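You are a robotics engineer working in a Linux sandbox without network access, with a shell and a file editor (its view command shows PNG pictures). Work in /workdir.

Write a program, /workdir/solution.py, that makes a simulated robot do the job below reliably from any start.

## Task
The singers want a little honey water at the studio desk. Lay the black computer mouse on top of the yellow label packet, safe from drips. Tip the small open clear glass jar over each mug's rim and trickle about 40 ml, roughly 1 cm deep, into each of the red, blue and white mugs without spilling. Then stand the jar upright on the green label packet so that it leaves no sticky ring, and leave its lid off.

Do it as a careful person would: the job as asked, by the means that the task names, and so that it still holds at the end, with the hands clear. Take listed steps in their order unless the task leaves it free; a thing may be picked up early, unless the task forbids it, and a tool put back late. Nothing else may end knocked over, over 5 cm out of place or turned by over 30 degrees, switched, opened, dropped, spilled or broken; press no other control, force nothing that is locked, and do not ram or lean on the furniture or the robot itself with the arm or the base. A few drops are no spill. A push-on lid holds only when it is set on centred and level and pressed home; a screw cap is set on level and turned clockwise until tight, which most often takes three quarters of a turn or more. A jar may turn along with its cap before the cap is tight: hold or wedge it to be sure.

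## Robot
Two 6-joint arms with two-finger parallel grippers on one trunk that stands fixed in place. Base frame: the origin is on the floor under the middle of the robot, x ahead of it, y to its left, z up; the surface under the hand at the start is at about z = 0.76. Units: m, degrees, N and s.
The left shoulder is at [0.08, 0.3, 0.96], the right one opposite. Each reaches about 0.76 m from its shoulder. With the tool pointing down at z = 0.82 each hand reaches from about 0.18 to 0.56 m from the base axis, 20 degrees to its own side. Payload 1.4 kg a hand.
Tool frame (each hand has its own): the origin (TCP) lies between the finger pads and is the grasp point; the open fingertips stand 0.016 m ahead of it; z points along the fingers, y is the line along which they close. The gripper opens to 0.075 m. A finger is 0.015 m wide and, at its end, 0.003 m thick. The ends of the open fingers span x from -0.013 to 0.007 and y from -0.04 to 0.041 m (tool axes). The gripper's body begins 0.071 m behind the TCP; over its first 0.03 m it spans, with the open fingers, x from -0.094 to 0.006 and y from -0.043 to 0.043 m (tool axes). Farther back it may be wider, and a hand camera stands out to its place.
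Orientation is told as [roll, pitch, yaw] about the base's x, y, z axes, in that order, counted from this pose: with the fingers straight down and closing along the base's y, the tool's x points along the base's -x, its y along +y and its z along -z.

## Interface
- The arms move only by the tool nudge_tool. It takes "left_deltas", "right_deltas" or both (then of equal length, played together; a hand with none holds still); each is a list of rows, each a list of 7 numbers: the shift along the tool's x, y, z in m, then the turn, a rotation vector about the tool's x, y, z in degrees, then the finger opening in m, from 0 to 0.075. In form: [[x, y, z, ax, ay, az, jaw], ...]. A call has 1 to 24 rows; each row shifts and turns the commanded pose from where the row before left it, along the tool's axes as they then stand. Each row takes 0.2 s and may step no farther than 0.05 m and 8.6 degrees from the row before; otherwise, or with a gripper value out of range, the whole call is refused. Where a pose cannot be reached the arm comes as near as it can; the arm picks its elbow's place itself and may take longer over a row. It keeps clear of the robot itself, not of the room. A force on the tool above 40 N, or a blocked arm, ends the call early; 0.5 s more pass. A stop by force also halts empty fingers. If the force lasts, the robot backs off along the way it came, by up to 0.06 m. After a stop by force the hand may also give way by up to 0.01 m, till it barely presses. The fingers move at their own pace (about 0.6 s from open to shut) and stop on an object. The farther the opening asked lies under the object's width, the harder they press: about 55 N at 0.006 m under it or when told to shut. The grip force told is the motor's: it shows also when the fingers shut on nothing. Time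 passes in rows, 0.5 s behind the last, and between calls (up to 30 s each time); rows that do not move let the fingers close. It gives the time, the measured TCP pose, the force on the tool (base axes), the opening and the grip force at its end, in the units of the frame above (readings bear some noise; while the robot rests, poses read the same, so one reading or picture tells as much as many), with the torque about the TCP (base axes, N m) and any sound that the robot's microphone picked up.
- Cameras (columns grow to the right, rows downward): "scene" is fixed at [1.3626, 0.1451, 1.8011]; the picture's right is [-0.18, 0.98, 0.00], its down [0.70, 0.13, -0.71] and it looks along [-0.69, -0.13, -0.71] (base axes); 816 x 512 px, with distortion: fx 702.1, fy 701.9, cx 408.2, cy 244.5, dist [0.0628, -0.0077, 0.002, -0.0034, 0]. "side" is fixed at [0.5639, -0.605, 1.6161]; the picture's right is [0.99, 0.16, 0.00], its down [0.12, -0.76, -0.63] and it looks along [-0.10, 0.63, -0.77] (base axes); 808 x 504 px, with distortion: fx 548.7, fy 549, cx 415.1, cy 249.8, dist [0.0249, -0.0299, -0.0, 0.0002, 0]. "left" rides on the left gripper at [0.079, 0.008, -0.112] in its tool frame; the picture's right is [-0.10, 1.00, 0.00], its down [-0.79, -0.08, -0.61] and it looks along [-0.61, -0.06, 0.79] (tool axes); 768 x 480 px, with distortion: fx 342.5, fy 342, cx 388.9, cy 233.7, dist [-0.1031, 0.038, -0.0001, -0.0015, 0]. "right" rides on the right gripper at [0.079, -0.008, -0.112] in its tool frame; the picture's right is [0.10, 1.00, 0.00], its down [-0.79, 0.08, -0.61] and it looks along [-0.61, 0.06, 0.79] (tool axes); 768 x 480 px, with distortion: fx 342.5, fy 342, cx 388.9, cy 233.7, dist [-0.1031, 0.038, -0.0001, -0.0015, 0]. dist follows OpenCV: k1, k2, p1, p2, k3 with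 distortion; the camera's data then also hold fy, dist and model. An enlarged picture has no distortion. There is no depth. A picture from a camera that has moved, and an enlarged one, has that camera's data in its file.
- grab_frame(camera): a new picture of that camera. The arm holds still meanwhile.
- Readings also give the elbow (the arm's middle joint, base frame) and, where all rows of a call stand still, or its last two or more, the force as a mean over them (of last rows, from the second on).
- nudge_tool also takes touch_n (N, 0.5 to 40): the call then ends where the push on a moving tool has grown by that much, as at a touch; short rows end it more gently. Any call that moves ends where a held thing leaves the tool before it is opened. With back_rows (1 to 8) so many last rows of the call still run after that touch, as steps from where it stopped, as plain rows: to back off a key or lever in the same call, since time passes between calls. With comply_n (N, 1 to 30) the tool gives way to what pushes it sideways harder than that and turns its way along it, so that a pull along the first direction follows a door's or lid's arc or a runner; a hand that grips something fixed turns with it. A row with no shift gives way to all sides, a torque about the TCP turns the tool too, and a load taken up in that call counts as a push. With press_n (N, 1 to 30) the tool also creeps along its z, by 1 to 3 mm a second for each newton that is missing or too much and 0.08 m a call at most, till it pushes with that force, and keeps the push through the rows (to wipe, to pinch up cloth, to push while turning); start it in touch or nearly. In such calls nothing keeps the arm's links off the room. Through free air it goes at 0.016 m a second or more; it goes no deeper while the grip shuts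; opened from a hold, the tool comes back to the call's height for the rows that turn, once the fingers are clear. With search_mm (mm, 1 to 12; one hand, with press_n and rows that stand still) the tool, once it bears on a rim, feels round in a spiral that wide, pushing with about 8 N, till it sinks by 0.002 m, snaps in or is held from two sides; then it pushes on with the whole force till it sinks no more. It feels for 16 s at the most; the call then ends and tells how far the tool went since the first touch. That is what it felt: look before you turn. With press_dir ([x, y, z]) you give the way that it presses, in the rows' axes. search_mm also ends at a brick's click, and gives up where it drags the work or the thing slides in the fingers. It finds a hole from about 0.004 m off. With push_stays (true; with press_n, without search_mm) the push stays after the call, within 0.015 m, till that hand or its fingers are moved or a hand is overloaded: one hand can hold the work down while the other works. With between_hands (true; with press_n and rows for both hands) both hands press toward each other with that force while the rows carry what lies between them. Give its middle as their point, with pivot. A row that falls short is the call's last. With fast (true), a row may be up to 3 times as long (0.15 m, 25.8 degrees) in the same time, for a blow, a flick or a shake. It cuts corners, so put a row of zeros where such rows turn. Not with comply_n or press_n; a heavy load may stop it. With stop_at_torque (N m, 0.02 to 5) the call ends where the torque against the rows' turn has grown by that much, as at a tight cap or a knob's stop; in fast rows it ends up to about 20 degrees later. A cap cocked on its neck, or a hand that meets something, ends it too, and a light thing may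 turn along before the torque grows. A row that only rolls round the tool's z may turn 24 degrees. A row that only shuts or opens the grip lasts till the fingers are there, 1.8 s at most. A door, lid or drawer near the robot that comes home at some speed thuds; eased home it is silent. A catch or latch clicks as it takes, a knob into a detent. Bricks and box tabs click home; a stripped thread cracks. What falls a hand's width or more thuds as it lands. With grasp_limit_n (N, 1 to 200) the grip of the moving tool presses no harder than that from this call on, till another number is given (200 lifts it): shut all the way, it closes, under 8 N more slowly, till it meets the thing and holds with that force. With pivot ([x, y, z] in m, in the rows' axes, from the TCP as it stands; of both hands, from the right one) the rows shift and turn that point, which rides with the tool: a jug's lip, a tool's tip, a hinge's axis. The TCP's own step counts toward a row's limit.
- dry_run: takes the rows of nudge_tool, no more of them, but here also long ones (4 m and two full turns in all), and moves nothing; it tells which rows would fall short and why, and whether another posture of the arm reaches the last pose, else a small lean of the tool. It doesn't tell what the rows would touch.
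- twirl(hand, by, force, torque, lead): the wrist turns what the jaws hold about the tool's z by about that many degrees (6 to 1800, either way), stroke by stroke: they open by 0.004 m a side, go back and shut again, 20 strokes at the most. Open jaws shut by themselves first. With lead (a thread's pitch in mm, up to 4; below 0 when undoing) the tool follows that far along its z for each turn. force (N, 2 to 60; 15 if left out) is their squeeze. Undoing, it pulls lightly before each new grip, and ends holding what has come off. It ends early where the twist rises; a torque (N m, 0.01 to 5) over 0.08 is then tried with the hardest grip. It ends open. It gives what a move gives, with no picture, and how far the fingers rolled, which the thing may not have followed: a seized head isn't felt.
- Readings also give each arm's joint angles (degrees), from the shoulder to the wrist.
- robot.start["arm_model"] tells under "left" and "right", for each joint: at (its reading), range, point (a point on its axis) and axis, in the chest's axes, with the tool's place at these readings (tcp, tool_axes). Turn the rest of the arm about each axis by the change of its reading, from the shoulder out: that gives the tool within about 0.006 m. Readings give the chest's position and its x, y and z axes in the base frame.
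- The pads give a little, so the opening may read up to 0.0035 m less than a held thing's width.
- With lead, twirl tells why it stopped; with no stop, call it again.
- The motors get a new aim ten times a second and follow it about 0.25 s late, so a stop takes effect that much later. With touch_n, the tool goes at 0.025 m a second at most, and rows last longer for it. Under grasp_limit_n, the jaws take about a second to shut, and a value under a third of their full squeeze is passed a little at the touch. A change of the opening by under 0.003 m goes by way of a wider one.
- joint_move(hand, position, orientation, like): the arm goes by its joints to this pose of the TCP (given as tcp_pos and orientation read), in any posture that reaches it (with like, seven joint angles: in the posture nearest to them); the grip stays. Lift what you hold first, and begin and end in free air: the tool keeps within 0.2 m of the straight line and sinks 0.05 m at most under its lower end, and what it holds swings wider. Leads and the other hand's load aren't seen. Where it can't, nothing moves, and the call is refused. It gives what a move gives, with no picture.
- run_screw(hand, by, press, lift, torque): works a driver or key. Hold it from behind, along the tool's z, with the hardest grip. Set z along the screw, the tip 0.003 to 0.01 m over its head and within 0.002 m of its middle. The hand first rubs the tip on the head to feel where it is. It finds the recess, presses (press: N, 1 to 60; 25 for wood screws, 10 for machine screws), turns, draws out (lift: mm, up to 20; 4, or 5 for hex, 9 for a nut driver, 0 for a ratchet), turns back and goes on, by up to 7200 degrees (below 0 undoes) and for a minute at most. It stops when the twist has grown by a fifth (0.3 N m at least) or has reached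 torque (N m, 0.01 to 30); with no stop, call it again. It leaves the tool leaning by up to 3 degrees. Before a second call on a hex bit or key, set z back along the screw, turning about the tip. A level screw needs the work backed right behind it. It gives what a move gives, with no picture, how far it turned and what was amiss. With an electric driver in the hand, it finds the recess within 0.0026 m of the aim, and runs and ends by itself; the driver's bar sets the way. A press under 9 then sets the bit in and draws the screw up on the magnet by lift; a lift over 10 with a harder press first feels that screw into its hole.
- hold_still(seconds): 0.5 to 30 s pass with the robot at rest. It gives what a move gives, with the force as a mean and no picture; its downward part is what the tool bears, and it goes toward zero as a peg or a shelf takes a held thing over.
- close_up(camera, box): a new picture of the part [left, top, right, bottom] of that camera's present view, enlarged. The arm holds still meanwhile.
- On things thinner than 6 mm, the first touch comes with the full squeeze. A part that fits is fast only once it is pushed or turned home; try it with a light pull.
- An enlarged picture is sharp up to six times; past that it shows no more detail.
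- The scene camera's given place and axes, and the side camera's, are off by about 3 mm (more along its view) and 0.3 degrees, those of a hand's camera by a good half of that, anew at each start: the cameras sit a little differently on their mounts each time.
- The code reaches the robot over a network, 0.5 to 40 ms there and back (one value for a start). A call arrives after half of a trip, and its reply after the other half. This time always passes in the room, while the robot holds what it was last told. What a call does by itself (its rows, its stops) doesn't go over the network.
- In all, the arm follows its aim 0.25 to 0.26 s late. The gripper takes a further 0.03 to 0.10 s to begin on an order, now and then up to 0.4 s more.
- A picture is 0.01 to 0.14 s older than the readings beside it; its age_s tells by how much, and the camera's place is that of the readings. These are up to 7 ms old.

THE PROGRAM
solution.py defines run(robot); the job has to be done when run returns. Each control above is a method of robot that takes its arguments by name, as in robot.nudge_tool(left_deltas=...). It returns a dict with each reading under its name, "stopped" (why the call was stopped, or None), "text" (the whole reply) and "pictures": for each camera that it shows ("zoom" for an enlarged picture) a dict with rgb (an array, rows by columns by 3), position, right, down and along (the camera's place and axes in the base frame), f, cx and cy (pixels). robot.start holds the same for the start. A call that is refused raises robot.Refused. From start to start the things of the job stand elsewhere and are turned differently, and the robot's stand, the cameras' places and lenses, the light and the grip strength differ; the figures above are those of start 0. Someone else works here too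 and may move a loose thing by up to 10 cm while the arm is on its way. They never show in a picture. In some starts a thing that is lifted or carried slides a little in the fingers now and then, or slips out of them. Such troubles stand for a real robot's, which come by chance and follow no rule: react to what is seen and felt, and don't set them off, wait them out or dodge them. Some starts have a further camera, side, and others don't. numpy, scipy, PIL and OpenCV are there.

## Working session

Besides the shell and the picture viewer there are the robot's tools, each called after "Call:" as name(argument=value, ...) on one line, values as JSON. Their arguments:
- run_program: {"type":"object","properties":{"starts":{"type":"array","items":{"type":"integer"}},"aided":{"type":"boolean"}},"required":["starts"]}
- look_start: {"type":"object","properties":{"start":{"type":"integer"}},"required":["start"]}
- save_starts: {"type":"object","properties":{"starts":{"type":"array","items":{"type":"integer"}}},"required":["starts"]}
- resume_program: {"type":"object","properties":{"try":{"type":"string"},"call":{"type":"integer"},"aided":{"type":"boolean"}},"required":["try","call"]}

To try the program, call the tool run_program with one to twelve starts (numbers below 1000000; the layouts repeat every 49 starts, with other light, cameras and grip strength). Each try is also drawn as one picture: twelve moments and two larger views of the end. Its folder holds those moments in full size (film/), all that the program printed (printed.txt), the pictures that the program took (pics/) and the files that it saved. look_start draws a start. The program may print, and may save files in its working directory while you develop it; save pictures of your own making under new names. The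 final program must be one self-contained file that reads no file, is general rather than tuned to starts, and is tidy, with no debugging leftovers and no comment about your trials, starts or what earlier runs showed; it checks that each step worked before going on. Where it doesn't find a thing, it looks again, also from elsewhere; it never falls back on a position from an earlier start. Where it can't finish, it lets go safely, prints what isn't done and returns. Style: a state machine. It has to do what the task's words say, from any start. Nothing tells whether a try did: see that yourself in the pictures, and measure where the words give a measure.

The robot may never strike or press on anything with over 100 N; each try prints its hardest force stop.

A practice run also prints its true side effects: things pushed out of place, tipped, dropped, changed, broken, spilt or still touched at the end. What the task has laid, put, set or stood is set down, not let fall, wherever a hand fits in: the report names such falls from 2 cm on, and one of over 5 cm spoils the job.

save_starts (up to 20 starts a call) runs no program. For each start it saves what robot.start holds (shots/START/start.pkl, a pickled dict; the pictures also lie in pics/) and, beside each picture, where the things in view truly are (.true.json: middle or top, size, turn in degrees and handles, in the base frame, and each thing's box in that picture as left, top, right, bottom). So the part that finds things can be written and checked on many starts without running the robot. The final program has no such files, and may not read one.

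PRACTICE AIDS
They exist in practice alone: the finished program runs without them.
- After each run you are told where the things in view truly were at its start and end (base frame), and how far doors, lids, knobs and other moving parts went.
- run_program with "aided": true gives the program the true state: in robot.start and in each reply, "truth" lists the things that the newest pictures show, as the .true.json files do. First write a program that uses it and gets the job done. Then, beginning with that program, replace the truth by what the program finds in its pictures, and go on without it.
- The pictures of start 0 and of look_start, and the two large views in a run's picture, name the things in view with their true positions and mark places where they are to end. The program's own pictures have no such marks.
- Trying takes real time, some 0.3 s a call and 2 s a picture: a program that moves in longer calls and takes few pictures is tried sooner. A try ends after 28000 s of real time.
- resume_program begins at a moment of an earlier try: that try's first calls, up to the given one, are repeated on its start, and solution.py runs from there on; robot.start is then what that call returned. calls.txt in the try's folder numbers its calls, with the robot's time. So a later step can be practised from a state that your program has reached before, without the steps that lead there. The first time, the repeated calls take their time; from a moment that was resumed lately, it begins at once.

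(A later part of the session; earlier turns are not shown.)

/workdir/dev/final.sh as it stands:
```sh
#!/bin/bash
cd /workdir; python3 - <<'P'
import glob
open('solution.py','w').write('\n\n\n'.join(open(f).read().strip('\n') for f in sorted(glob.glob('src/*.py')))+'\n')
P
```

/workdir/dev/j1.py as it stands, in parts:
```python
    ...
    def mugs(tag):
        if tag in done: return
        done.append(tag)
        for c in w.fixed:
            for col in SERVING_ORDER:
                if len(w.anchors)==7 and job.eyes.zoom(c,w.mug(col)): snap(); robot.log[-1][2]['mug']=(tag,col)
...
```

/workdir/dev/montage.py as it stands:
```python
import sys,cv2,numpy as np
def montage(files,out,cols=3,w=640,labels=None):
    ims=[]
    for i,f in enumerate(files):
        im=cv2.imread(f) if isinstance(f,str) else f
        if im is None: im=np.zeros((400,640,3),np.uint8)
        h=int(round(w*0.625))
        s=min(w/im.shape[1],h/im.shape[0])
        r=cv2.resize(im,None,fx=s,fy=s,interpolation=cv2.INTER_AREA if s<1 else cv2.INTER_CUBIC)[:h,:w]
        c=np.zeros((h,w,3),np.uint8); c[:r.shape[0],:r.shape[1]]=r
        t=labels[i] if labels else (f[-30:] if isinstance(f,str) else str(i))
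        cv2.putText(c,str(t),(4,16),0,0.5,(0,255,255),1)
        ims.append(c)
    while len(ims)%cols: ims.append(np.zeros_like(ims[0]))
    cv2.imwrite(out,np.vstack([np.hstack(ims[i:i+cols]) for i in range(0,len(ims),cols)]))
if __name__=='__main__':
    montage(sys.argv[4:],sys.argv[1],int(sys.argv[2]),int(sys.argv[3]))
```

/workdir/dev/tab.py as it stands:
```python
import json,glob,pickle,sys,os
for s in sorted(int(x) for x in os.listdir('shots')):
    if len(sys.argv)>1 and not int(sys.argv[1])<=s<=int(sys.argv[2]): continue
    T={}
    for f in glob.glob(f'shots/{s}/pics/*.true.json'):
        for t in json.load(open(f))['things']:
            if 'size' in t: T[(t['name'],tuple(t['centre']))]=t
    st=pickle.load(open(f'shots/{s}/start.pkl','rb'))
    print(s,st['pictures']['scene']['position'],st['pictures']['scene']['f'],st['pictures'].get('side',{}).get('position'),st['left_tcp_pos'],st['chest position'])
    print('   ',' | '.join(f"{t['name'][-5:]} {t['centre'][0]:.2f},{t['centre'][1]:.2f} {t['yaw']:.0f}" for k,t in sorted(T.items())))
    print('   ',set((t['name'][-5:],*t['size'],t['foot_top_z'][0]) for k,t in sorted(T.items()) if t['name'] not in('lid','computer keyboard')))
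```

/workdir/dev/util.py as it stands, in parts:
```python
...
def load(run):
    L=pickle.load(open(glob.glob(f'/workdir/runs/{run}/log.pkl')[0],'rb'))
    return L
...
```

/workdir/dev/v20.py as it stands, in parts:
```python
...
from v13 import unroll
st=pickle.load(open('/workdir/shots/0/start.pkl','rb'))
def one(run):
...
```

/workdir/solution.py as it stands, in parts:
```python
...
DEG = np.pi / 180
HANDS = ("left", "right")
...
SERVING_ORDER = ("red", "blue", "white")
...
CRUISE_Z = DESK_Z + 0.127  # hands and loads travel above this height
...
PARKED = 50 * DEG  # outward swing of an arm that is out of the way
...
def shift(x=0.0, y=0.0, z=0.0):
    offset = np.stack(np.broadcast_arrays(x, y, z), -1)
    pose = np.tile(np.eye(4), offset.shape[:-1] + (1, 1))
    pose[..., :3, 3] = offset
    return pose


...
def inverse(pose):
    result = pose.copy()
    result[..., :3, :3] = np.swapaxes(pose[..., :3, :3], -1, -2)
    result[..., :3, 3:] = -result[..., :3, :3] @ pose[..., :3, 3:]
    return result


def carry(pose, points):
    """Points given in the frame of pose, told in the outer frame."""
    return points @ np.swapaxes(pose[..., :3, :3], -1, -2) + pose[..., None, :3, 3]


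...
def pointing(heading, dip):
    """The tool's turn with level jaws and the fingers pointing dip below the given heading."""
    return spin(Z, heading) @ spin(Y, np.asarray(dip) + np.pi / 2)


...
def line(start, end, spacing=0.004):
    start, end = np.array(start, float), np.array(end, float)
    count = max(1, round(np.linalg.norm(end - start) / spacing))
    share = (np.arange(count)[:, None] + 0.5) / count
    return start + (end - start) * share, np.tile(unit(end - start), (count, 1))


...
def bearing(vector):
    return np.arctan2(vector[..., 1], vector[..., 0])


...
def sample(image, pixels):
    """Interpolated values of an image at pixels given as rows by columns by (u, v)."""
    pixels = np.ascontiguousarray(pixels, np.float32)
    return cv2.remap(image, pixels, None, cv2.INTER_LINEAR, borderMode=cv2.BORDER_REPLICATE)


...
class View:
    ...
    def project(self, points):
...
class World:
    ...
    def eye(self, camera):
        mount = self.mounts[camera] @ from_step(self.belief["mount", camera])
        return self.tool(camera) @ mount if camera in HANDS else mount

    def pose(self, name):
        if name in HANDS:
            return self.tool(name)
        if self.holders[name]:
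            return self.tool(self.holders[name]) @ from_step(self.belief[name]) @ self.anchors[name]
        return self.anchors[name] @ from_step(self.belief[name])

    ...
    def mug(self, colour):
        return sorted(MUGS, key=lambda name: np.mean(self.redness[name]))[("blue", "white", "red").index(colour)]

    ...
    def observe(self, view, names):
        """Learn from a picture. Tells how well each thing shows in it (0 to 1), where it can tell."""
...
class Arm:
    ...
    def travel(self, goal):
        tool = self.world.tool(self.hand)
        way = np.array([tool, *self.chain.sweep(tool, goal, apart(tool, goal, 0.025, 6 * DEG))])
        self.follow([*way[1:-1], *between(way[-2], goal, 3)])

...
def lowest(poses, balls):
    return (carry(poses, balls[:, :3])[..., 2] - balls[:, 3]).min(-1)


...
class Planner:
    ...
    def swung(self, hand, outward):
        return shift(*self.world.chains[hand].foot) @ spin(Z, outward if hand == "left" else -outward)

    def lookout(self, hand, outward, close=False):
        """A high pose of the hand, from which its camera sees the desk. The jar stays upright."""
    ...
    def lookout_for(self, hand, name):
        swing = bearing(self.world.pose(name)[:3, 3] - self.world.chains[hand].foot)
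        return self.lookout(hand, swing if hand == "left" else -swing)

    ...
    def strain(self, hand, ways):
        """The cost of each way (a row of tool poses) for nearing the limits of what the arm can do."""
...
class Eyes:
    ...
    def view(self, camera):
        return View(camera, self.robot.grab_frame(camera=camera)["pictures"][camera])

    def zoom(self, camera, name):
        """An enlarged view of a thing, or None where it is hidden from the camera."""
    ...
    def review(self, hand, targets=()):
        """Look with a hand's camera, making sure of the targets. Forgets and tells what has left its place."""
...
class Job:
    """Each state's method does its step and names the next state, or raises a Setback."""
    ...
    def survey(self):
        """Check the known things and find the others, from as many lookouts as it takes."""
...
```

View /workdir/out/m1.png

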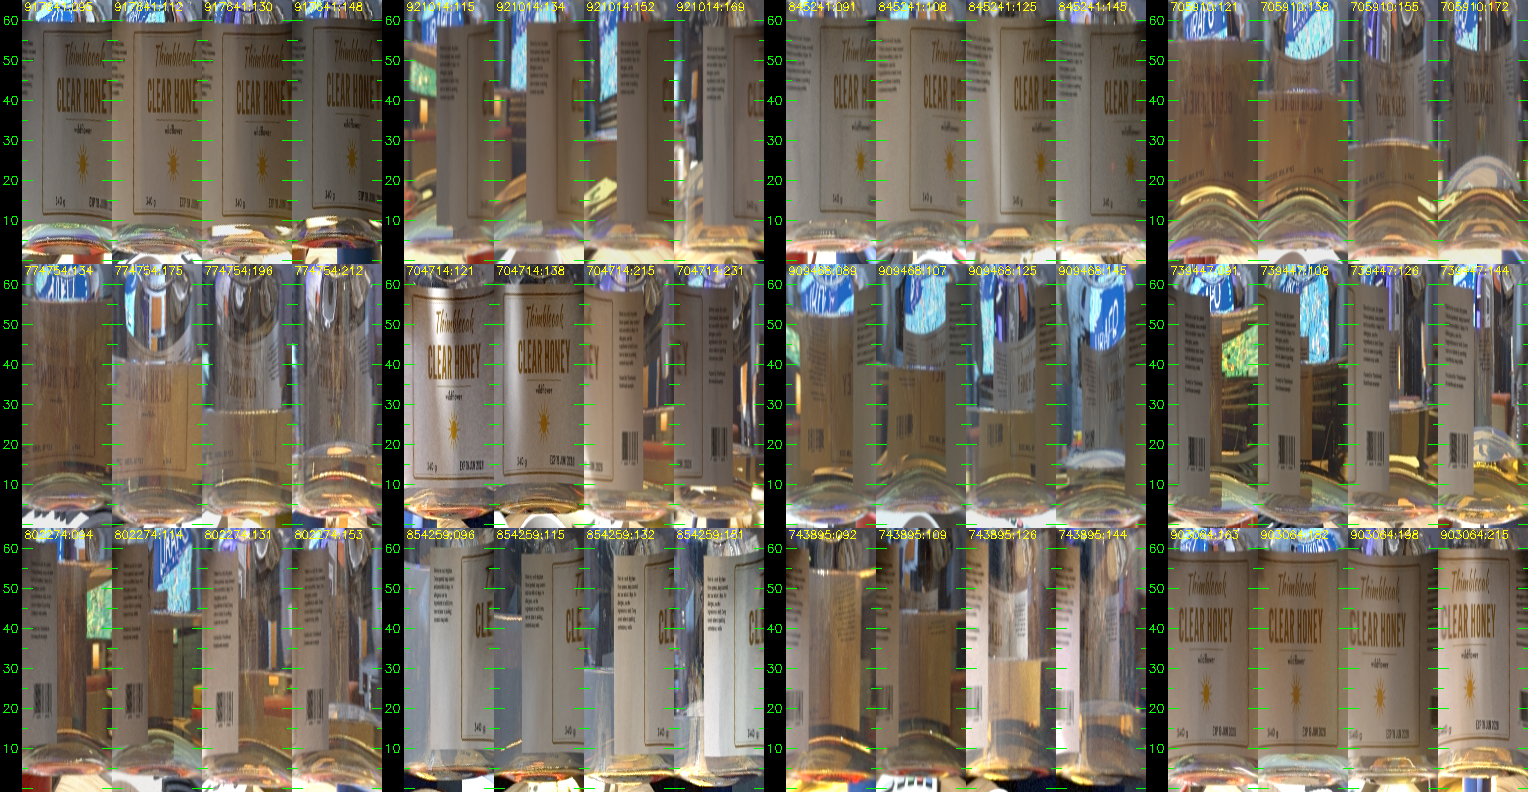

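View /workdir/out/m2.png

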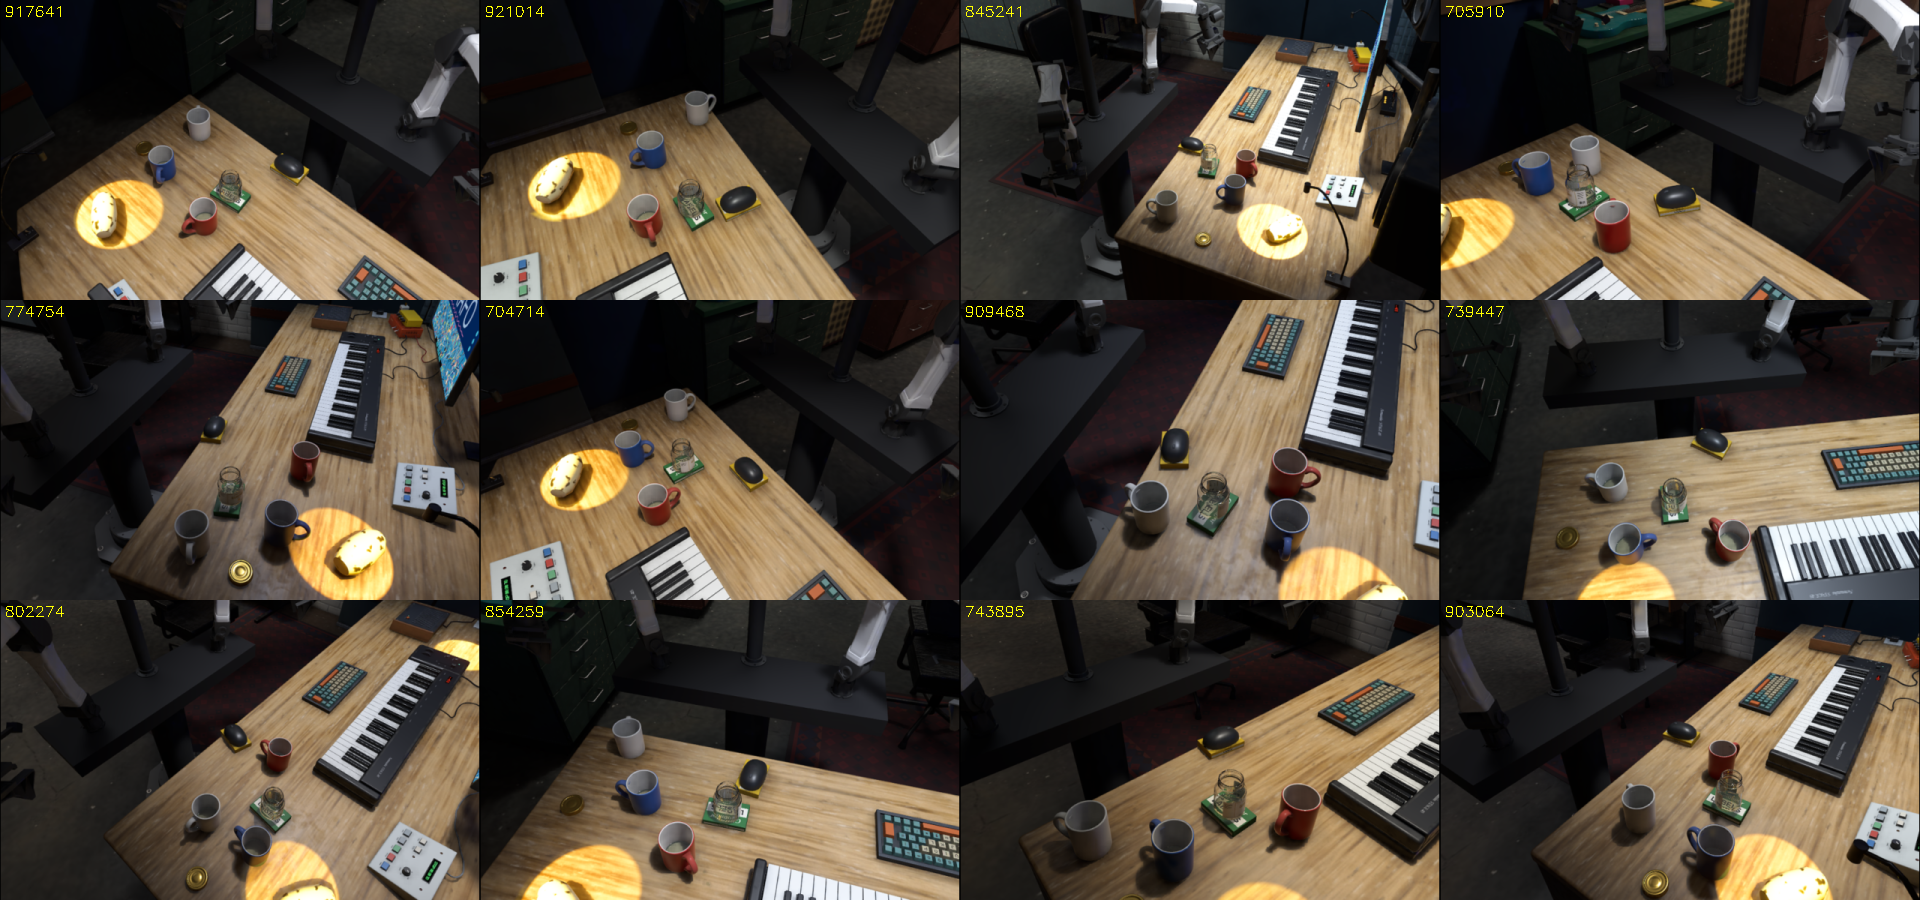

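```bash
cd /workdir && python3 - <<'EOF'
import glob,cv2,sys,os
import numpy as np
sys.path.insert(0,'dev')
from montage import montage
rows=[]
for s,idx in (('917641',(95,112,130,148)),('845241',(91,108,125,145)),('704714',(121,138,215,231)),('903064',(163,182,198,215))):
    t=[]
    fs=[f'runs/037_start{s}/pics/{i-1:03d}_zoom.png' for i in idx]
    for i in idx[1:]:
        k=i+1
        while os.path.exists(f'runs/037_start{s}/pics/{k:03d}_zoom.png'): fs.append(f'runs/037_start{s}/pics/{k:03d}_zoom.png'); k+=1
    for n,f in enumerate(fs[:8]):
        if not os.path.exists(f): f=f'runs/037_start{s}/pics/{idx[n]-2:03d}_zoom.png'
        im=cv2.imread(f); h,w=im.shape[:2]; m=int(min(h,w)*.8); im=im[(h-m)//2:(h+m)//2,(w-m)//2:(w+m)//2]
        im=cv2.resize(im,(240,240),interpolation=cv2.INTER_AREA); im=np.uint8(255*(im/255)**.7); cv2.putText(im,s+':'+f[-12:-9],(2,12),0,.45,(0,255,255)); t.append(im)
    t+=[t[0]*0]*(8-len(t)); rows.append(np.hstack(t))
cv2.imwrite('out/m1.png',np.vstack(rows))
P='runs/037_start%s/pics/%s_scene.png'
montage([P%('705910','096'),P%('774754','051'),P%('903064','051'),P%('903064','086')],'out/m2.png',4,480,['705910','774754','903064 a','903064 b'])
EOF
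```

```text
(no output)
```

View /workdir/out/m1.png

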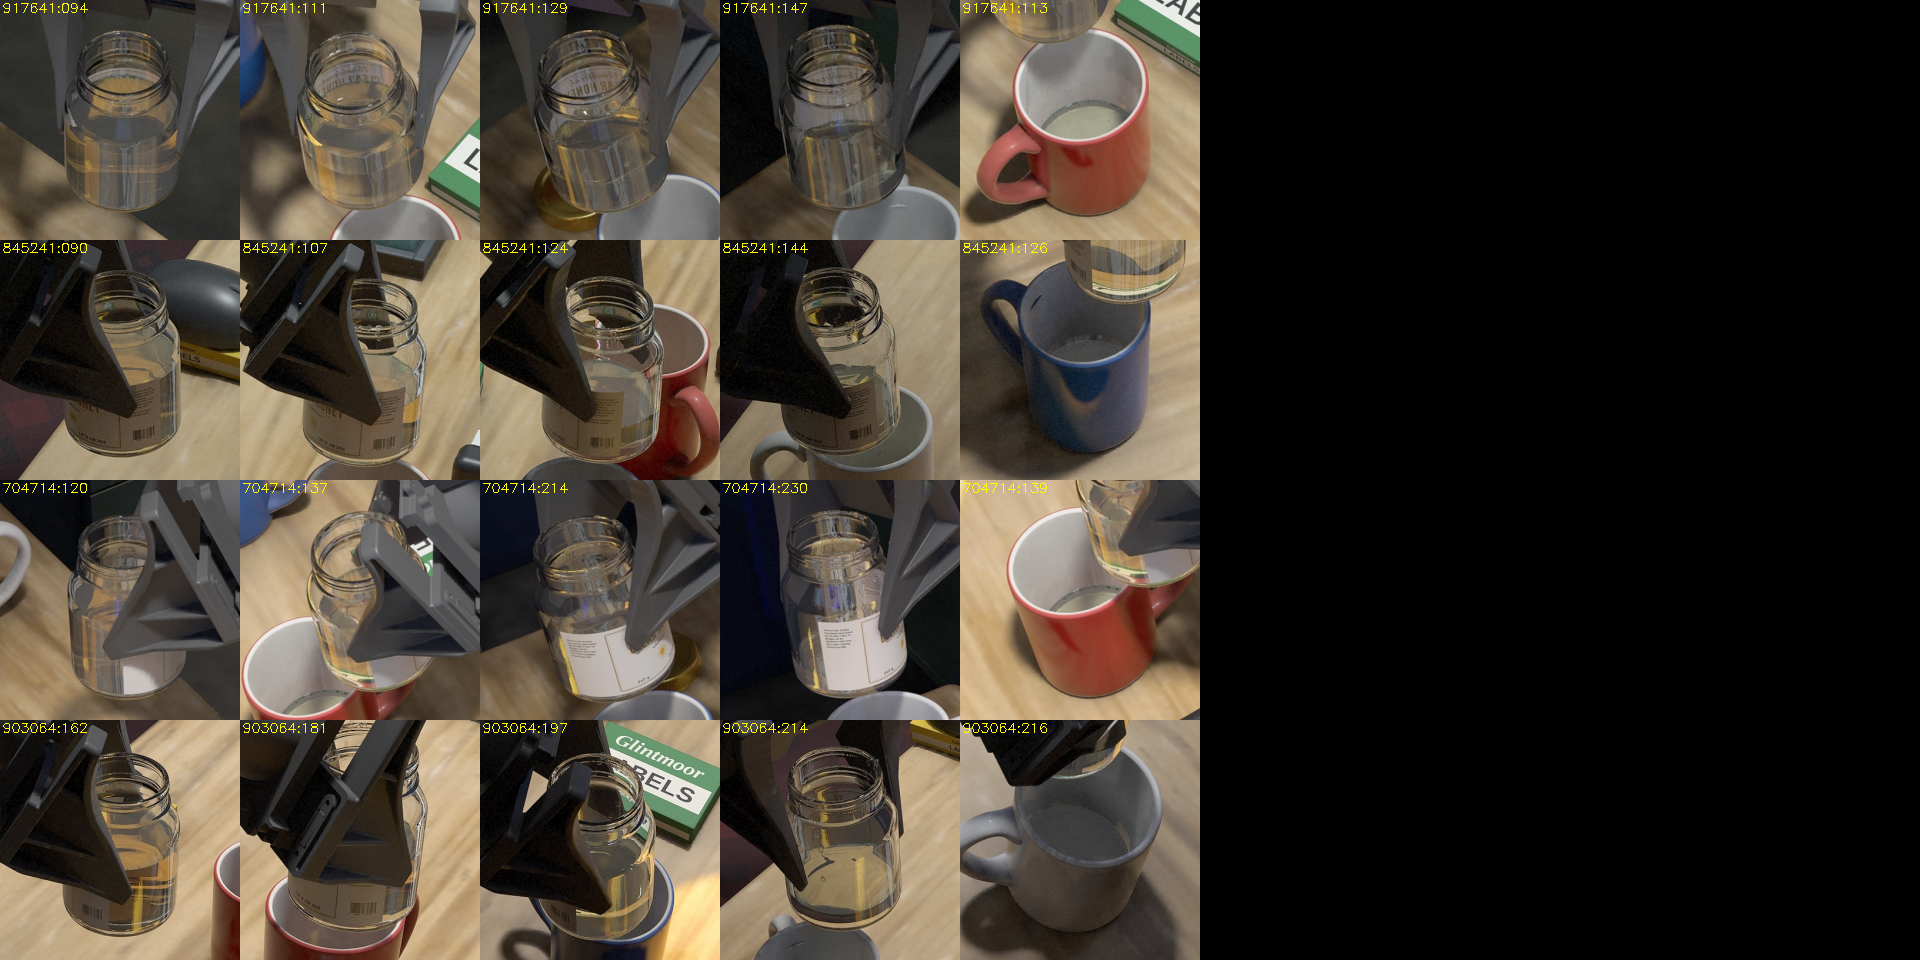

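View /workdir/out/m2.png

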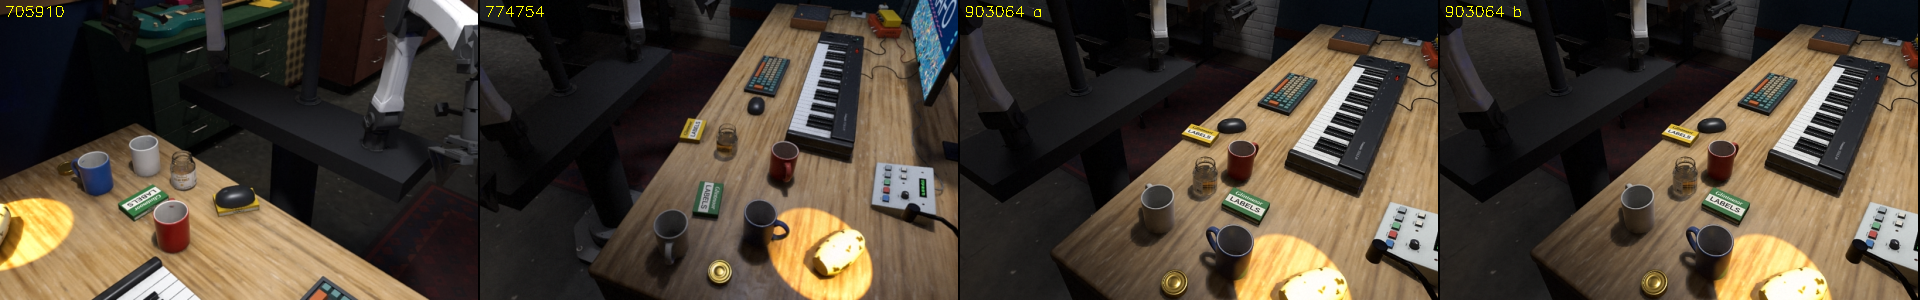

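```bash
cd /workdir && cat dev/j9.py | head -40; grep -n "class World" -A42 src/d_world.py; for s in 917641 845241 704714 903064; do tail -1 runs/037_start$s/calls.txt; ls runs/037_start$s/pics | grep -c side.png; done
```

```text
def main(robot):
    np.set_printoptions(precision=3,suppress=True,linewidth=190)
    r=robot.start
    def show(r): print(r['time'],r['right_tcp_pos'],r['right_orientation'],r['right_opening'],r['right_grasp_force'],r['right_ft_force'],r['right_joint angles'],r.get('sound'),r.get('stopped'))
    show(r)
    up=read_pose(r,'right')[:3,:3].T@[0,0,.008]
    for k in range(8):
        r=robot.nudge_tool(right_deltas=[[*up.tolist(),0,0,0,0.0]]*2); show(r)
        if r['stopped']: break
    robot.grab_frame(camera='right'); robot.grab_frame(camera='scene')
47:class World:
48-    def __init__(self, start):
49-        self.cameras = list(start["pictures"])
50-        self.fixed = [camera for camera in self.cameras if camera not in HANDS]
51-        self.lenses = {camera: View(camera, picture) for camera, picture in start["pictures"].items()}
52-        self.chains = {hand: Chain(start["arm_model"][hand], np.array(start["chest position"])) for hand in HANDS}
53-        self.belief = Belief([*SHAPES, *[("mount", camera) for camera in self.cameras],
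54-                              *[(error, hand) for hand in HANDS for error in ARM_ERRORS]])
55-        self.mounts, self.joints, self.openings = {}, {}, {}
56-        self.anchors, self.holders = {}, {}
57-        self.handles, self.redness = {}, {}
58-        self.weights, self.load_points = dict.fromkeys(HANDS, 0.0), dict.fromkeys(HANDS, np.zeros(3))
59-        for camera, picture in start["pictures"].items():
60-            self.mounts[camera] = camera_pose(picture)
61-            if camera in HANDS:
62-                self.mounts[camera] = inverse(read_pose(start, camera)) @ self.mounts[camera]
63-            self.belief.loosen(("mount", camera), HAND_MOUNT_ERROR if camera in HANDS else FIXED_MOUNT_ERROR)
64-        for hand in HANDS:
65-            for error, spread in ARM_ERRORS.items():
66-                self.belief.loosen((error, hand), spread)
67-        self.take_readings(start)
68-
69-    def take_readings(self, reply):
70-        for hand in HANDS:
71-            joints = self.chains[hand].solve(read_pose(reply, hand))[0]
72-            keep = np.exp(-np.linalg.norm(joints - self.joints.get(hand, joints)) / PLAY_TRAVEL)
73-            self.belief.loosen(("play", hand), ARM_ERRORS["play"] * np.sqrt(1 - keep ** 2), keep)
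74-            self.joints[hand], self.openings[hand] = joints, reply[hand + "_opening"]
75-
76-    # Where everything is believed to be.
77-
78-    def torques(self, hand, joints):
79-        """What the thing in a hand adds to the load on each joint."""
80-        return self.weights[hand] * self.chains[hand].levers(joints, self.load_points[hand])
81-
82-    def joint_errors(self, hand, joints):
83-        belief = self.belief
84-        return belief["offset", hand] + belief["play", hand] + belief["flex", hand] * self.torques(hand, joints)
85-
86-    def tool(self, hand):
87-        return self.chains[hand].tool(self.joints[hand] + self.joint_errors(hand, self.joints[hand]))
88-
89-    def eye(self, camera):
154 208.7 s grab_frame
4
153 201.8 s grab_frame
4
230 300.6 s grab_frame
6
213 288.8 s grab_frame
6
```

```bash
cd /workdir && python3 - <<'EOF'
import pickle,json,numpy as np
st=pickle.load(open('shots/0/start.pkl','rb'))
am=json.dumps(st['arm_model'],default=lambda a:np.asarray(a).tolist())
open('solution.py','w').write(open('dev/solution_036.py').read()+'''

import json
AM=json.loads(%r)
class Proxy:
    def __init__(s,r,st): s.r=r; s.start=st
    def __getattr__(s,k): return getattr(s.r,k)
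def wall(v,T,r=.0358,half=.6,W=64):
    far=bearing(inverse(T)[:3,3])+np.pi; z,a=np.meshgrid(np.arange(.030,-.004,-.0002),far+np.linspace(-half,half,W),indexing='ij')
    im=sample(v.rgb,v.project(carry(T,np.stack([r*np.cos(a),r*np.sin(a),z],-1).reshape(-1,3))).reshape(*z.shape,2))
    im=np.clip(128+(im/np.median(im[:30],(0,1))-1)*220,0,255).astype(np.uint8)[...,::-1].copy()
    for k in range(0,30,5):
        y=int((30-k)*5); cv2.line(im,(0,y),(4 if k%%10 else 9,y),(0,255,0))
    return im
def run(robot):
    st=dict(robot.start); st.update(robot.hold_still(seconds=.5)); st['arm_model']=robot.start.get('arm_model',AM)
    st['pictures']={c:robot.grab_frame(camera=c)['pictures'][c] for c in ('scene','right','left','side')}
    job=Job(Proxy(robot,st)); w=job.world; job.survey(); tiles=[]
    for colour in SERVING_ORDER:
        m=w.mug(colour); c=w.pose(m)[:3,3]; best=(9,)
        for cam in w.fixed:
            e=w.eye(cam)[:3,3]-c
            best=min(best,(np.arctan2(np.hypot(*e[:2])+.036,e[2]),cam,None),key=lambda b:b[0])
        for h in HANDS:
            sw=bearing(c-w.chains[h].foot); sw=sw if h=='left' else -sw
            P=np.array([job.planner.swung(h,sw)@shift(r,0,z)@pointing(0,d*DEG) for r in np.arange(.25,.66,.015) for z in np.arange(-.05,.1,.02) for d in range(55,100,5)])
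            P=P[(job.planner.strain(h,P[:,None])<5)&(lowest(P,job.planner.hand_balls)>CRUISE_Z)]
            for p in P:
                E=p@w.mounts[h]; e=E[:3,3]-c; q=(inverse(E)@[*c,1])[:3]
                if -.55<q[1]/q[2]<-.05: best=min(best,(max(.45,np.arctan2(np.hypot(*e[:2])+.036,e[2])),h,p),key=lambda b:b[0])
        ang,cam,p=best; print(colour,cam,round(ang/DEG))
        if p is not None:
            job.arms[cam].travel(job.planner.lookout_for(cam,m)); job.eyes.review(cam); job.arms[cam].travel(p); job.eyes.review(cam)
        v=job.eyes.zoom(cam,m) or job.eyes.view(cam); w.observe(v,[m]); t=wall(v,inverse(w.eye(cam))@w.pose(m))
        cv2.putText(t,colour,(12,12),0,.4,(0,255,255)); tiles+=[t,cv2.resize(np.uint8(v.rgb)[...,::-1],(190,len(t)),interpolation=cv2.INTER_AREA)]
        if p is not None: job.arms[cam].travel(job.planner.lookout_for(cam,m)); job.arms[cam].travel(job.planner.lookout(cam,PARKED))
    for cam in w.fixed:
        v=job.eyes.zoom(cam,'jar'); tiles.append(cv2.resize(np.uint8(v.rgb)[...,::-1],(150,len(t)),interpolation=cv2.INTER_AREA) if v else np.zeros((len(t),150,3),np.uint8))
    cv2.imwrite('mugs.png',np.hstack(tiles))
'''%am)
EOF
python3 -c "import solution"
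```

```text
(no output)
```

Call:
resume_program(try="037_start903064", call=213)

```text
start 903064: the program ran to its end; ended at 499 s after 265 calls; force stops 0; side effects: none; picture: runs/038_start903064/film.png
truly, at the start (base frame, m): computer mouse middle [0.46, 0.229, 0.777], turned 134.0 degrees; label packet middle [0.399, 0.119, 0.77], turned 6.0 degrees; honey jar middle [0.545, -0.072, 0.808], turned -73.0 degrees; mug middle [0.6, 0.057, 0.807], turned 76.0 degrees; mug middle [0.712, -0.238, 0.807], turned 174.0 degrees; mug middle [0.5, -0.23, 0.807], turned 153.0 degrees; label packet middle [0.676, -0.073, 0.77], turned 2.0 degrees; enter key middle [0.526, 0.444, 0.779], slid to -0.0 (shut 0.0, open 0.002); lid middle [0.65, -0.35, 0.767], turned -90.0 degrees; space key middle [0.493, 0.591, 0.779], slid to -0.0 (shut 0.0, open 0.002); computer keyboard middle [0.535, 0.58, 0.772], turned -90.0 degrees; keyboard g five key middle [0.754, 0.262, 0.8], turned to -0.0 degrees (shut 0.0, open 2.0); keyboard d five key middle [0.754, 0.337, 0.8], turned to -0.0 degrees (shut 0.0, open 2.0); keyboard a five key middle [0.754, 0.237, 0.8], turned to -0.0 degrees (shut 0.0, open 2.0); keyboard f five key middle [0.763, 0.289, 0.8], turned to -0.0 degrees (shut 0.0, open 2.0); keyboard e five key middle [0.763, 0.31, 0.8], turned to -0.0 degrees (shut 0.0, open 2.0)
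truly, at the end (base frame, m): computer mouse middle [0.401, 0.12, 0.797], turned 96.0 degrees; label packet middle [0.4, 0.119, 0.77], turned 6.0 degrees; honey jar middle [0.678, -0.071, 0.828], turned -97.0 degrees; mug middle [0.6, 0.057, 0.807], turned 76.0 degrees; mug middle [0.712, -0.238, 0.807], turned 174.0 degrees; mug middle [0.5, -0.23, 0.807], turned 153.0 degrees; label packet middle [0.676, -0.073, 0.77], turned 2.0 degrees; enter key middle [0.526, 0.444, 0.779], slid to -0.0 (shut 0.0, open 0.002)
truly, parts that move: enter key slides from 0 (shut) to 2 (open) mm: -0 at the start, -0 to -0 on the way, -0 at the end; space key slides from 0 (shut) to 2 (open) mm: -0 at the start, -0 to -0 on the way, -0 at the end; keyboard g five key turns from 0 (shut) to 2 (open) degrees: -0 at the start, -0 to -0 on the way, -0 at the end; keyboard d five key turns from 0 (shut) to 2 (open) degrees: -0 at the start, -0 to -0 on the way, -0 at the end; keyboard a five key turns from 0 (shut) to 2 (open) degrees: -0 at the start, -0 to -0 on the way, -0 at the end; keyboard f five key turns from 0 (shut) to 2 (open) degrees: -0 at the start, -0 to -0 on the way, -0 at the end; keyboard e five key turns from 0 (shut) to 2 (open) degrees: -0 at the start, -0 to -0 on the way, -0 at the end; keyboard b five key turns from 0 (shut) to 2 (open) degrees: -0 at the start, -0 to -0 on the way, -0 at the end
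Not found: yellow packet
red side 38
blue scene 34
white right 26
```

View /workdir/runs/038_start903064/mugs.png

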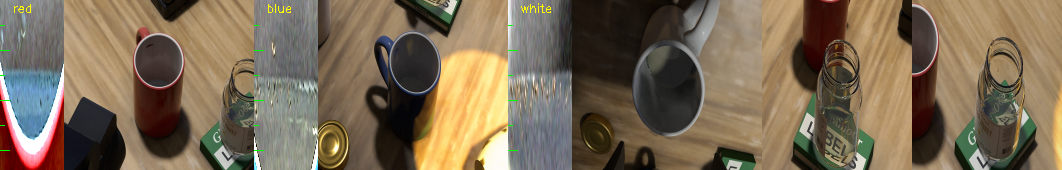

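Call:
resume_program(try="037_start845241", call=153)

```text
start 845241: the program ran to its end; ended at 390 s after 272 calls; force stops 0; side effects: none; picture: runs/039_start845241/film.png
truly, at the start (base frame, m): computer mouse middle [0.62, 0.245, 0.777], turned -69.0 degrees; label packet middle [0.406, 0.064, 0.77], turned 178.0 degrees; honey jar middle [0.466, -0.186, 0.808], turned -31.0 degrees; mug middle [0.687, -0.014, 0.807], turned -37.0 degrees; mug middle [0.669, -0.178, 0.807], turned -140.0 degrees; mug middle [0.469, -0.351, 0.807], turned -158.0 degrees; label packet middle [0.527, -0.039, 0.77], turned -79.0 degrees; enter key middle [0.526, 0.394, 0.779], slid to -0.0 (shut 0.0, open 0.002); space key middle [0.493, 0.541, 0.779], slid to -0.0 (shut 0.0, open 0.002); computer keyboard middle [0.535, 0.53, 0.772], turned -90.0 degrees; lid middle [0.65, -0.4, 0.767], turned -90.0 degrees; keyboard d five key middle [0.754, 0.287, 0.8], turned to -0.0 degrees (shut 0.0, open 2.0); keyboard a four key middle [0.754, 0.362, 0.8], turned to -0.0 degrees (shut 0.0, open 2.0); keyboard c five key middle [0.763, 0.314, 0.8], turned to -0.0 degrees (shut 0.0, open 2.0); keyboard b four key middle [0.763, 0.335, 0.8], turned to -0.0 degrees (shut 0.0, open 2.0); keyboard g four key middle [0.754, 0.387, 0.8], turned to -0.0 degrees (shut 0.0, open 2.0)
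truly, at the end (base frame, m): computer mouse middle [0.406, 0.063, 0.797], turned -94.0 degrees; label packet middle [0.406, 0.065, 0.77], turned 177.0 degrees; honey jar middle [0.528, -0.04, 0.828], turned -55.0 degrees; mug middle [0.687, -0.014, 0.807], turned -37.0 degrees; mug middle [0.669, -0.178, 0.807], turned -140.0 degrees; mug middle [0.469, -0.351, 0.807], turned -158.0 degrees; label packet middle [0.527, -0.039, 0.77], turned -79.0 degrees; enter key middle [0.526, 0.394, 0.779], slid to -0.0 (shut 0.0, open 0.002); space key middle [0.493, 0.541, 0.779], slid to -0.0 (shut 0.0, open 0.002)
truly, parts that move: enter key slides from 0 (shut) to 2 (open) mm: -0 at the start, -0 to -0 on the way, -0 at the end; space key slides from 0 (shut) to 2 (open) mm: -0 at the start, -0 to -0 on the way, -0 at the end; keyboard d five key turns from 0 (shut) to 2 (open) degrees: -0 at the start, -0 to -0 on the way, -0 at the end; keyboard a four key turns from 0 (shut) to 2 (open) degrees: -0 at the start, -0 to -0 on the way, -0 at the end; keyboard c five key turns from 0 (shut) to 2 (open) degrees: -0 at the start, -0 to -0 on the way, -0 at the end; keyboard b four key turns from 0 (shut) to 2 (open) degrees: -0 at the start, -0 to -0 on the way, -0 at the end; keyboard g four key turns from 0 (shut) to 2 (open) degrees: -0 at the start, -0 to -0 on the way, -0 at the end; keyboard g five key turns from 0 (shut) to 2 (open) degrees: -0 at the start, -0 to -0 on the way, -0 at the end
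Not found: yellow packet
red side 39
blue side 35
white right 26
```

Call:
resume_program(try="037_start704714", call=230)

```text
start 704714: the program ran to its end; ended at 490 s after 264 calls; force stops 0; side effects: none; picture: runs/040_start704714/film.png
truly, at the start (base frame, m): computer mouse middle [0.654, 0.354, 0.777], turned 46.0 degrees; label packet middle [0.485, 0.127, 0.77], turned -90.0 degrees; honey jar middle [0.503, -0.033, 0.808], turned -123.0 degrees; mug middle [0.765, 0.093, 0.807], turned 176.0 degrees; mug middle [0.74, -0.132, 0.807], turned 147.0 degrees; mug middle [0.508, -0.253, 0.807], turned 170.0 degrees; label packet middle [0.64, -0.01, 0.77], turned 0.0 degrees; enter key middle [0.576, 0.494, 0.779], slid to -0.0 (shut 0.0, open 0.002); lid middle [0.7, -0.3, 0.767], turned -90.0 degrees; space key middle [0.543, 0.641, 0.779], slid to -0.0 (shut 0.0, open 0.002); desk writing board middle [0.658, -0.103, 0.679], slid to 0.0 (shut 0.0, open 0.32); computer keyboard middle [0.585, 0.63, 0.772], turned -90.0 degrees; keyboard g five key middle [0.804, 0.312, 0.8], turned to -0.0 degrees (shut 0.0, open 2.0); keyboard a five key middle [0.804, 0.287, 0.8], turned to -0.0 degrees (shut 0.0, open 2.0); keyboard d five key middle [0.804, 0.387, 0.8], turned to -0.0 degrees (shut 0.0, open 2.0); keyboard f five key middle [0.813, 0.339, 0.8], turned to -0.0 degrees (shut 0.0, open 2.0)
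truly, at the end (base frame, m): computer mouse middle [0.486, 0.127, 0.797], turned 0.0 degrees; label packet middle [0.485, 0.127, 0.77], turned -90.0 degrees; honey jar middle [0.639, -0.01, 0.828], turned -126.0 degrees; mug middle [0.765, 0.093, 0.807], turned 176.0 degrees; mug middle [0.74, -0.132, 0.807], turned 147.0 degrees; mug middle [0.508, -0.253, 0.807], turned 170.0 degrees; label packet middle [0.64, -0.01, 0.77], turned 0.0 degrees
truly, parts that move: enter key slides from 0 (shut) to 2 (open) mm: -0 at the start, -0 to -0 on the way, -0 at the end; space key slides from 0 (shut) to 2 (open) mm: -0 at the start, -0 to -0 on the way, -0 at the end; desk writing board slides from 0 (shut) to 320 (open) mm: 0 at the start, 0 to 0 on the way, 0 at the end; keyboard g five key turns from 0 (shut) to 2 (open) degrees: -0 at the start, -0 to -0 on the way, -0 at the end; keyboard a five key turns from 0 (shut) to 2 (open) degrees: -0 at the start, -0 to -0 on the way, -0 at the end; keyboard d five key turns from 0 (shut) to 2 (open) degrees: -0 at the start, -0 to -0 on the way, -0 at the end; keyboard f five key turns from 0 (shut) to 2 (open) degrees: -0 at the start, -0 to -0 on the way, -0 at the end; keyboard e five key turns from 0 (shut) to 2 (open) degrees: -0 at the start, -0 to -0 on the way, -0 at the end
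Not found: yellow packet
red scene 35
blue scene 45
white right 27
```

Call:
resume_program(try="037_start917641", call=154)

```text
start 917641: the program ran to its end; ended at 441 s after 261 calls; force stops 0; side effects: none; picture: runs/041_start917641/film.png
truly, at the start (base frame, m): computer mouse middle [0.588, 0.247, 0.777], turned 41.0 degrees; label packet middle [0.381, 0.075, 0.77], turned 95.0 degrees; honey jar middle [0.414, -0.099, 0.808], turned -37.0 degrees; mug middle [0.727, 0.011, 0.807], turned -8.0 degrees; mug middle [0.679, -0.213, 0.807], turned 41.0 degrees; mug middle [0.456, -0.277, 0.807], turned -132.0 degrees; label packet middle [0.586, 0.002, 0.77], turned 98.0 degrees; enter key middle [0.526, 0.444, 0.779], slid to -0.0 (shut 0.0, open 0.002); lid middle [0.65, -0.35, 0.767], turned -90.0 degrees; space key middle [0.493, 0.591, 0.779], slid to -0.0 (shut 0.0, open 0.002); desk writing board middle [0.608, -0.153, 0.679], slid to 0.0 (shut 0.0, open 0.32); computer keyboard middle [0.535, 0.58, 0.772], turned -90.0 degrees; keyboard g five key middle [0.754, 0.262, 0.8], turned to -0.0 degrees (shut 0.0, open 2.0); keyboard d five key middle [0.754, 0.337, 0.8], turned to -0.0 degrees (shut 0.0, open 2.0); keyboard a five key middle [0.754, 0.237, 0.8], turned to -0.0 degrees (shut 0.0, open 2.0); keyboard f five key middle [0.763, 0.289, 0.8], turned to -0.0 degrees (shut 0.0, open 2.0)
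truly, at the end (base frame, m): computer mouse middle [0.379, 0.072, 0.797], turned 4.0 degrees; label packet middle [0.378, 0.074, 0.77], turned 94.0 degrees; honey jar middle [0.586, 0.003, 0.828], turned -62.0 degrees; mug middle [0.727, 0.011, 0.807], turned -8.0 degrees; mug middle [0.679, -0.213, 0.807], turned 41.0 degrees; mug middle [0.456, -0.277, 0.807], turned -132.0 degrees; label packet middle [0.586, 0.002, 0.77], turned 98.0 degrees; enter key middle [0.526, 0.444, 0.779], slid to -0.0 (shut 0.0, open 0.002)
truly, parts that move: enter key slides from 0 (shut) to 2 (open) mm: -0 at the start, -0 to -0 on the way, -0 at the end; space key slides from 0 (shut) to 2 (open) mm: -0 at the start, -0 to -0 on the way, -0 at the end; desk writing board slides from 0 (shut) to 320 (open) mm: 0 at the start, 0 to 0 on the way, 0 at the end; keyboard g five key turns from 0 (shut) to 2 (open) degrees: -0 at the start, -0 to -0 on the way, -0 at the end; keyboard d five key turns from 0 (shut) to 2 (open) degrees: -0 at the start, -0 to -0 on the way, -0 at the end; keyboard a five key turns from 0 (shut) to 2 (open) degrees: -0 at the start, -0 to -0 on the way, -0 at the end; keyboard f five key turns from 0 (shut) to 2 (open) degrees: -0 at the start, -0 to -0 on the way, -0 at the end; keyboard e five key turns from 0 (shut) to 2 (open) degrees: -0 at the start, -0 to -0 on the way, -0 at the end
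Not found: yellow packet
red scene 30
blue scene 38
white right 26
```

```bash
cd /workdir && dev/final.sh && md5sum solution.py runs/037_start903064/solution.py && python3 - <<'EOF'
import glob,cv2,numpy as np
F=sorted(glob.glob('runs/0[34]*/mugs.png'))[1:]; print(F)
cv2.imwrite('out/m1.png',cv2.resize(np.vstack([cv2.imread(f) for f in F]),None,fx=1.4,fy=1.4))
EOF
grep -n -i -E "open\(|imwrite|imread|pickle|truth|start [0-9]|trial run|debug|TODO" solution.py; wc -l solution.py; python3 -c "import solution; print(solution.run)"
```

```text
40b13dbaf91a3bd01352b6dcb2e24b4c  solution.py
40b13dbaf91a3bd01352b6dcb2e24b4c  runs/037_start903064/solution.py
['runs/039_start845241/mugs.png', 'runs/040_start704714/mugs.png', 'runs/041_start917641/mugs.png']
1669 solution.py
<function run at 0x7ff316684360>
```

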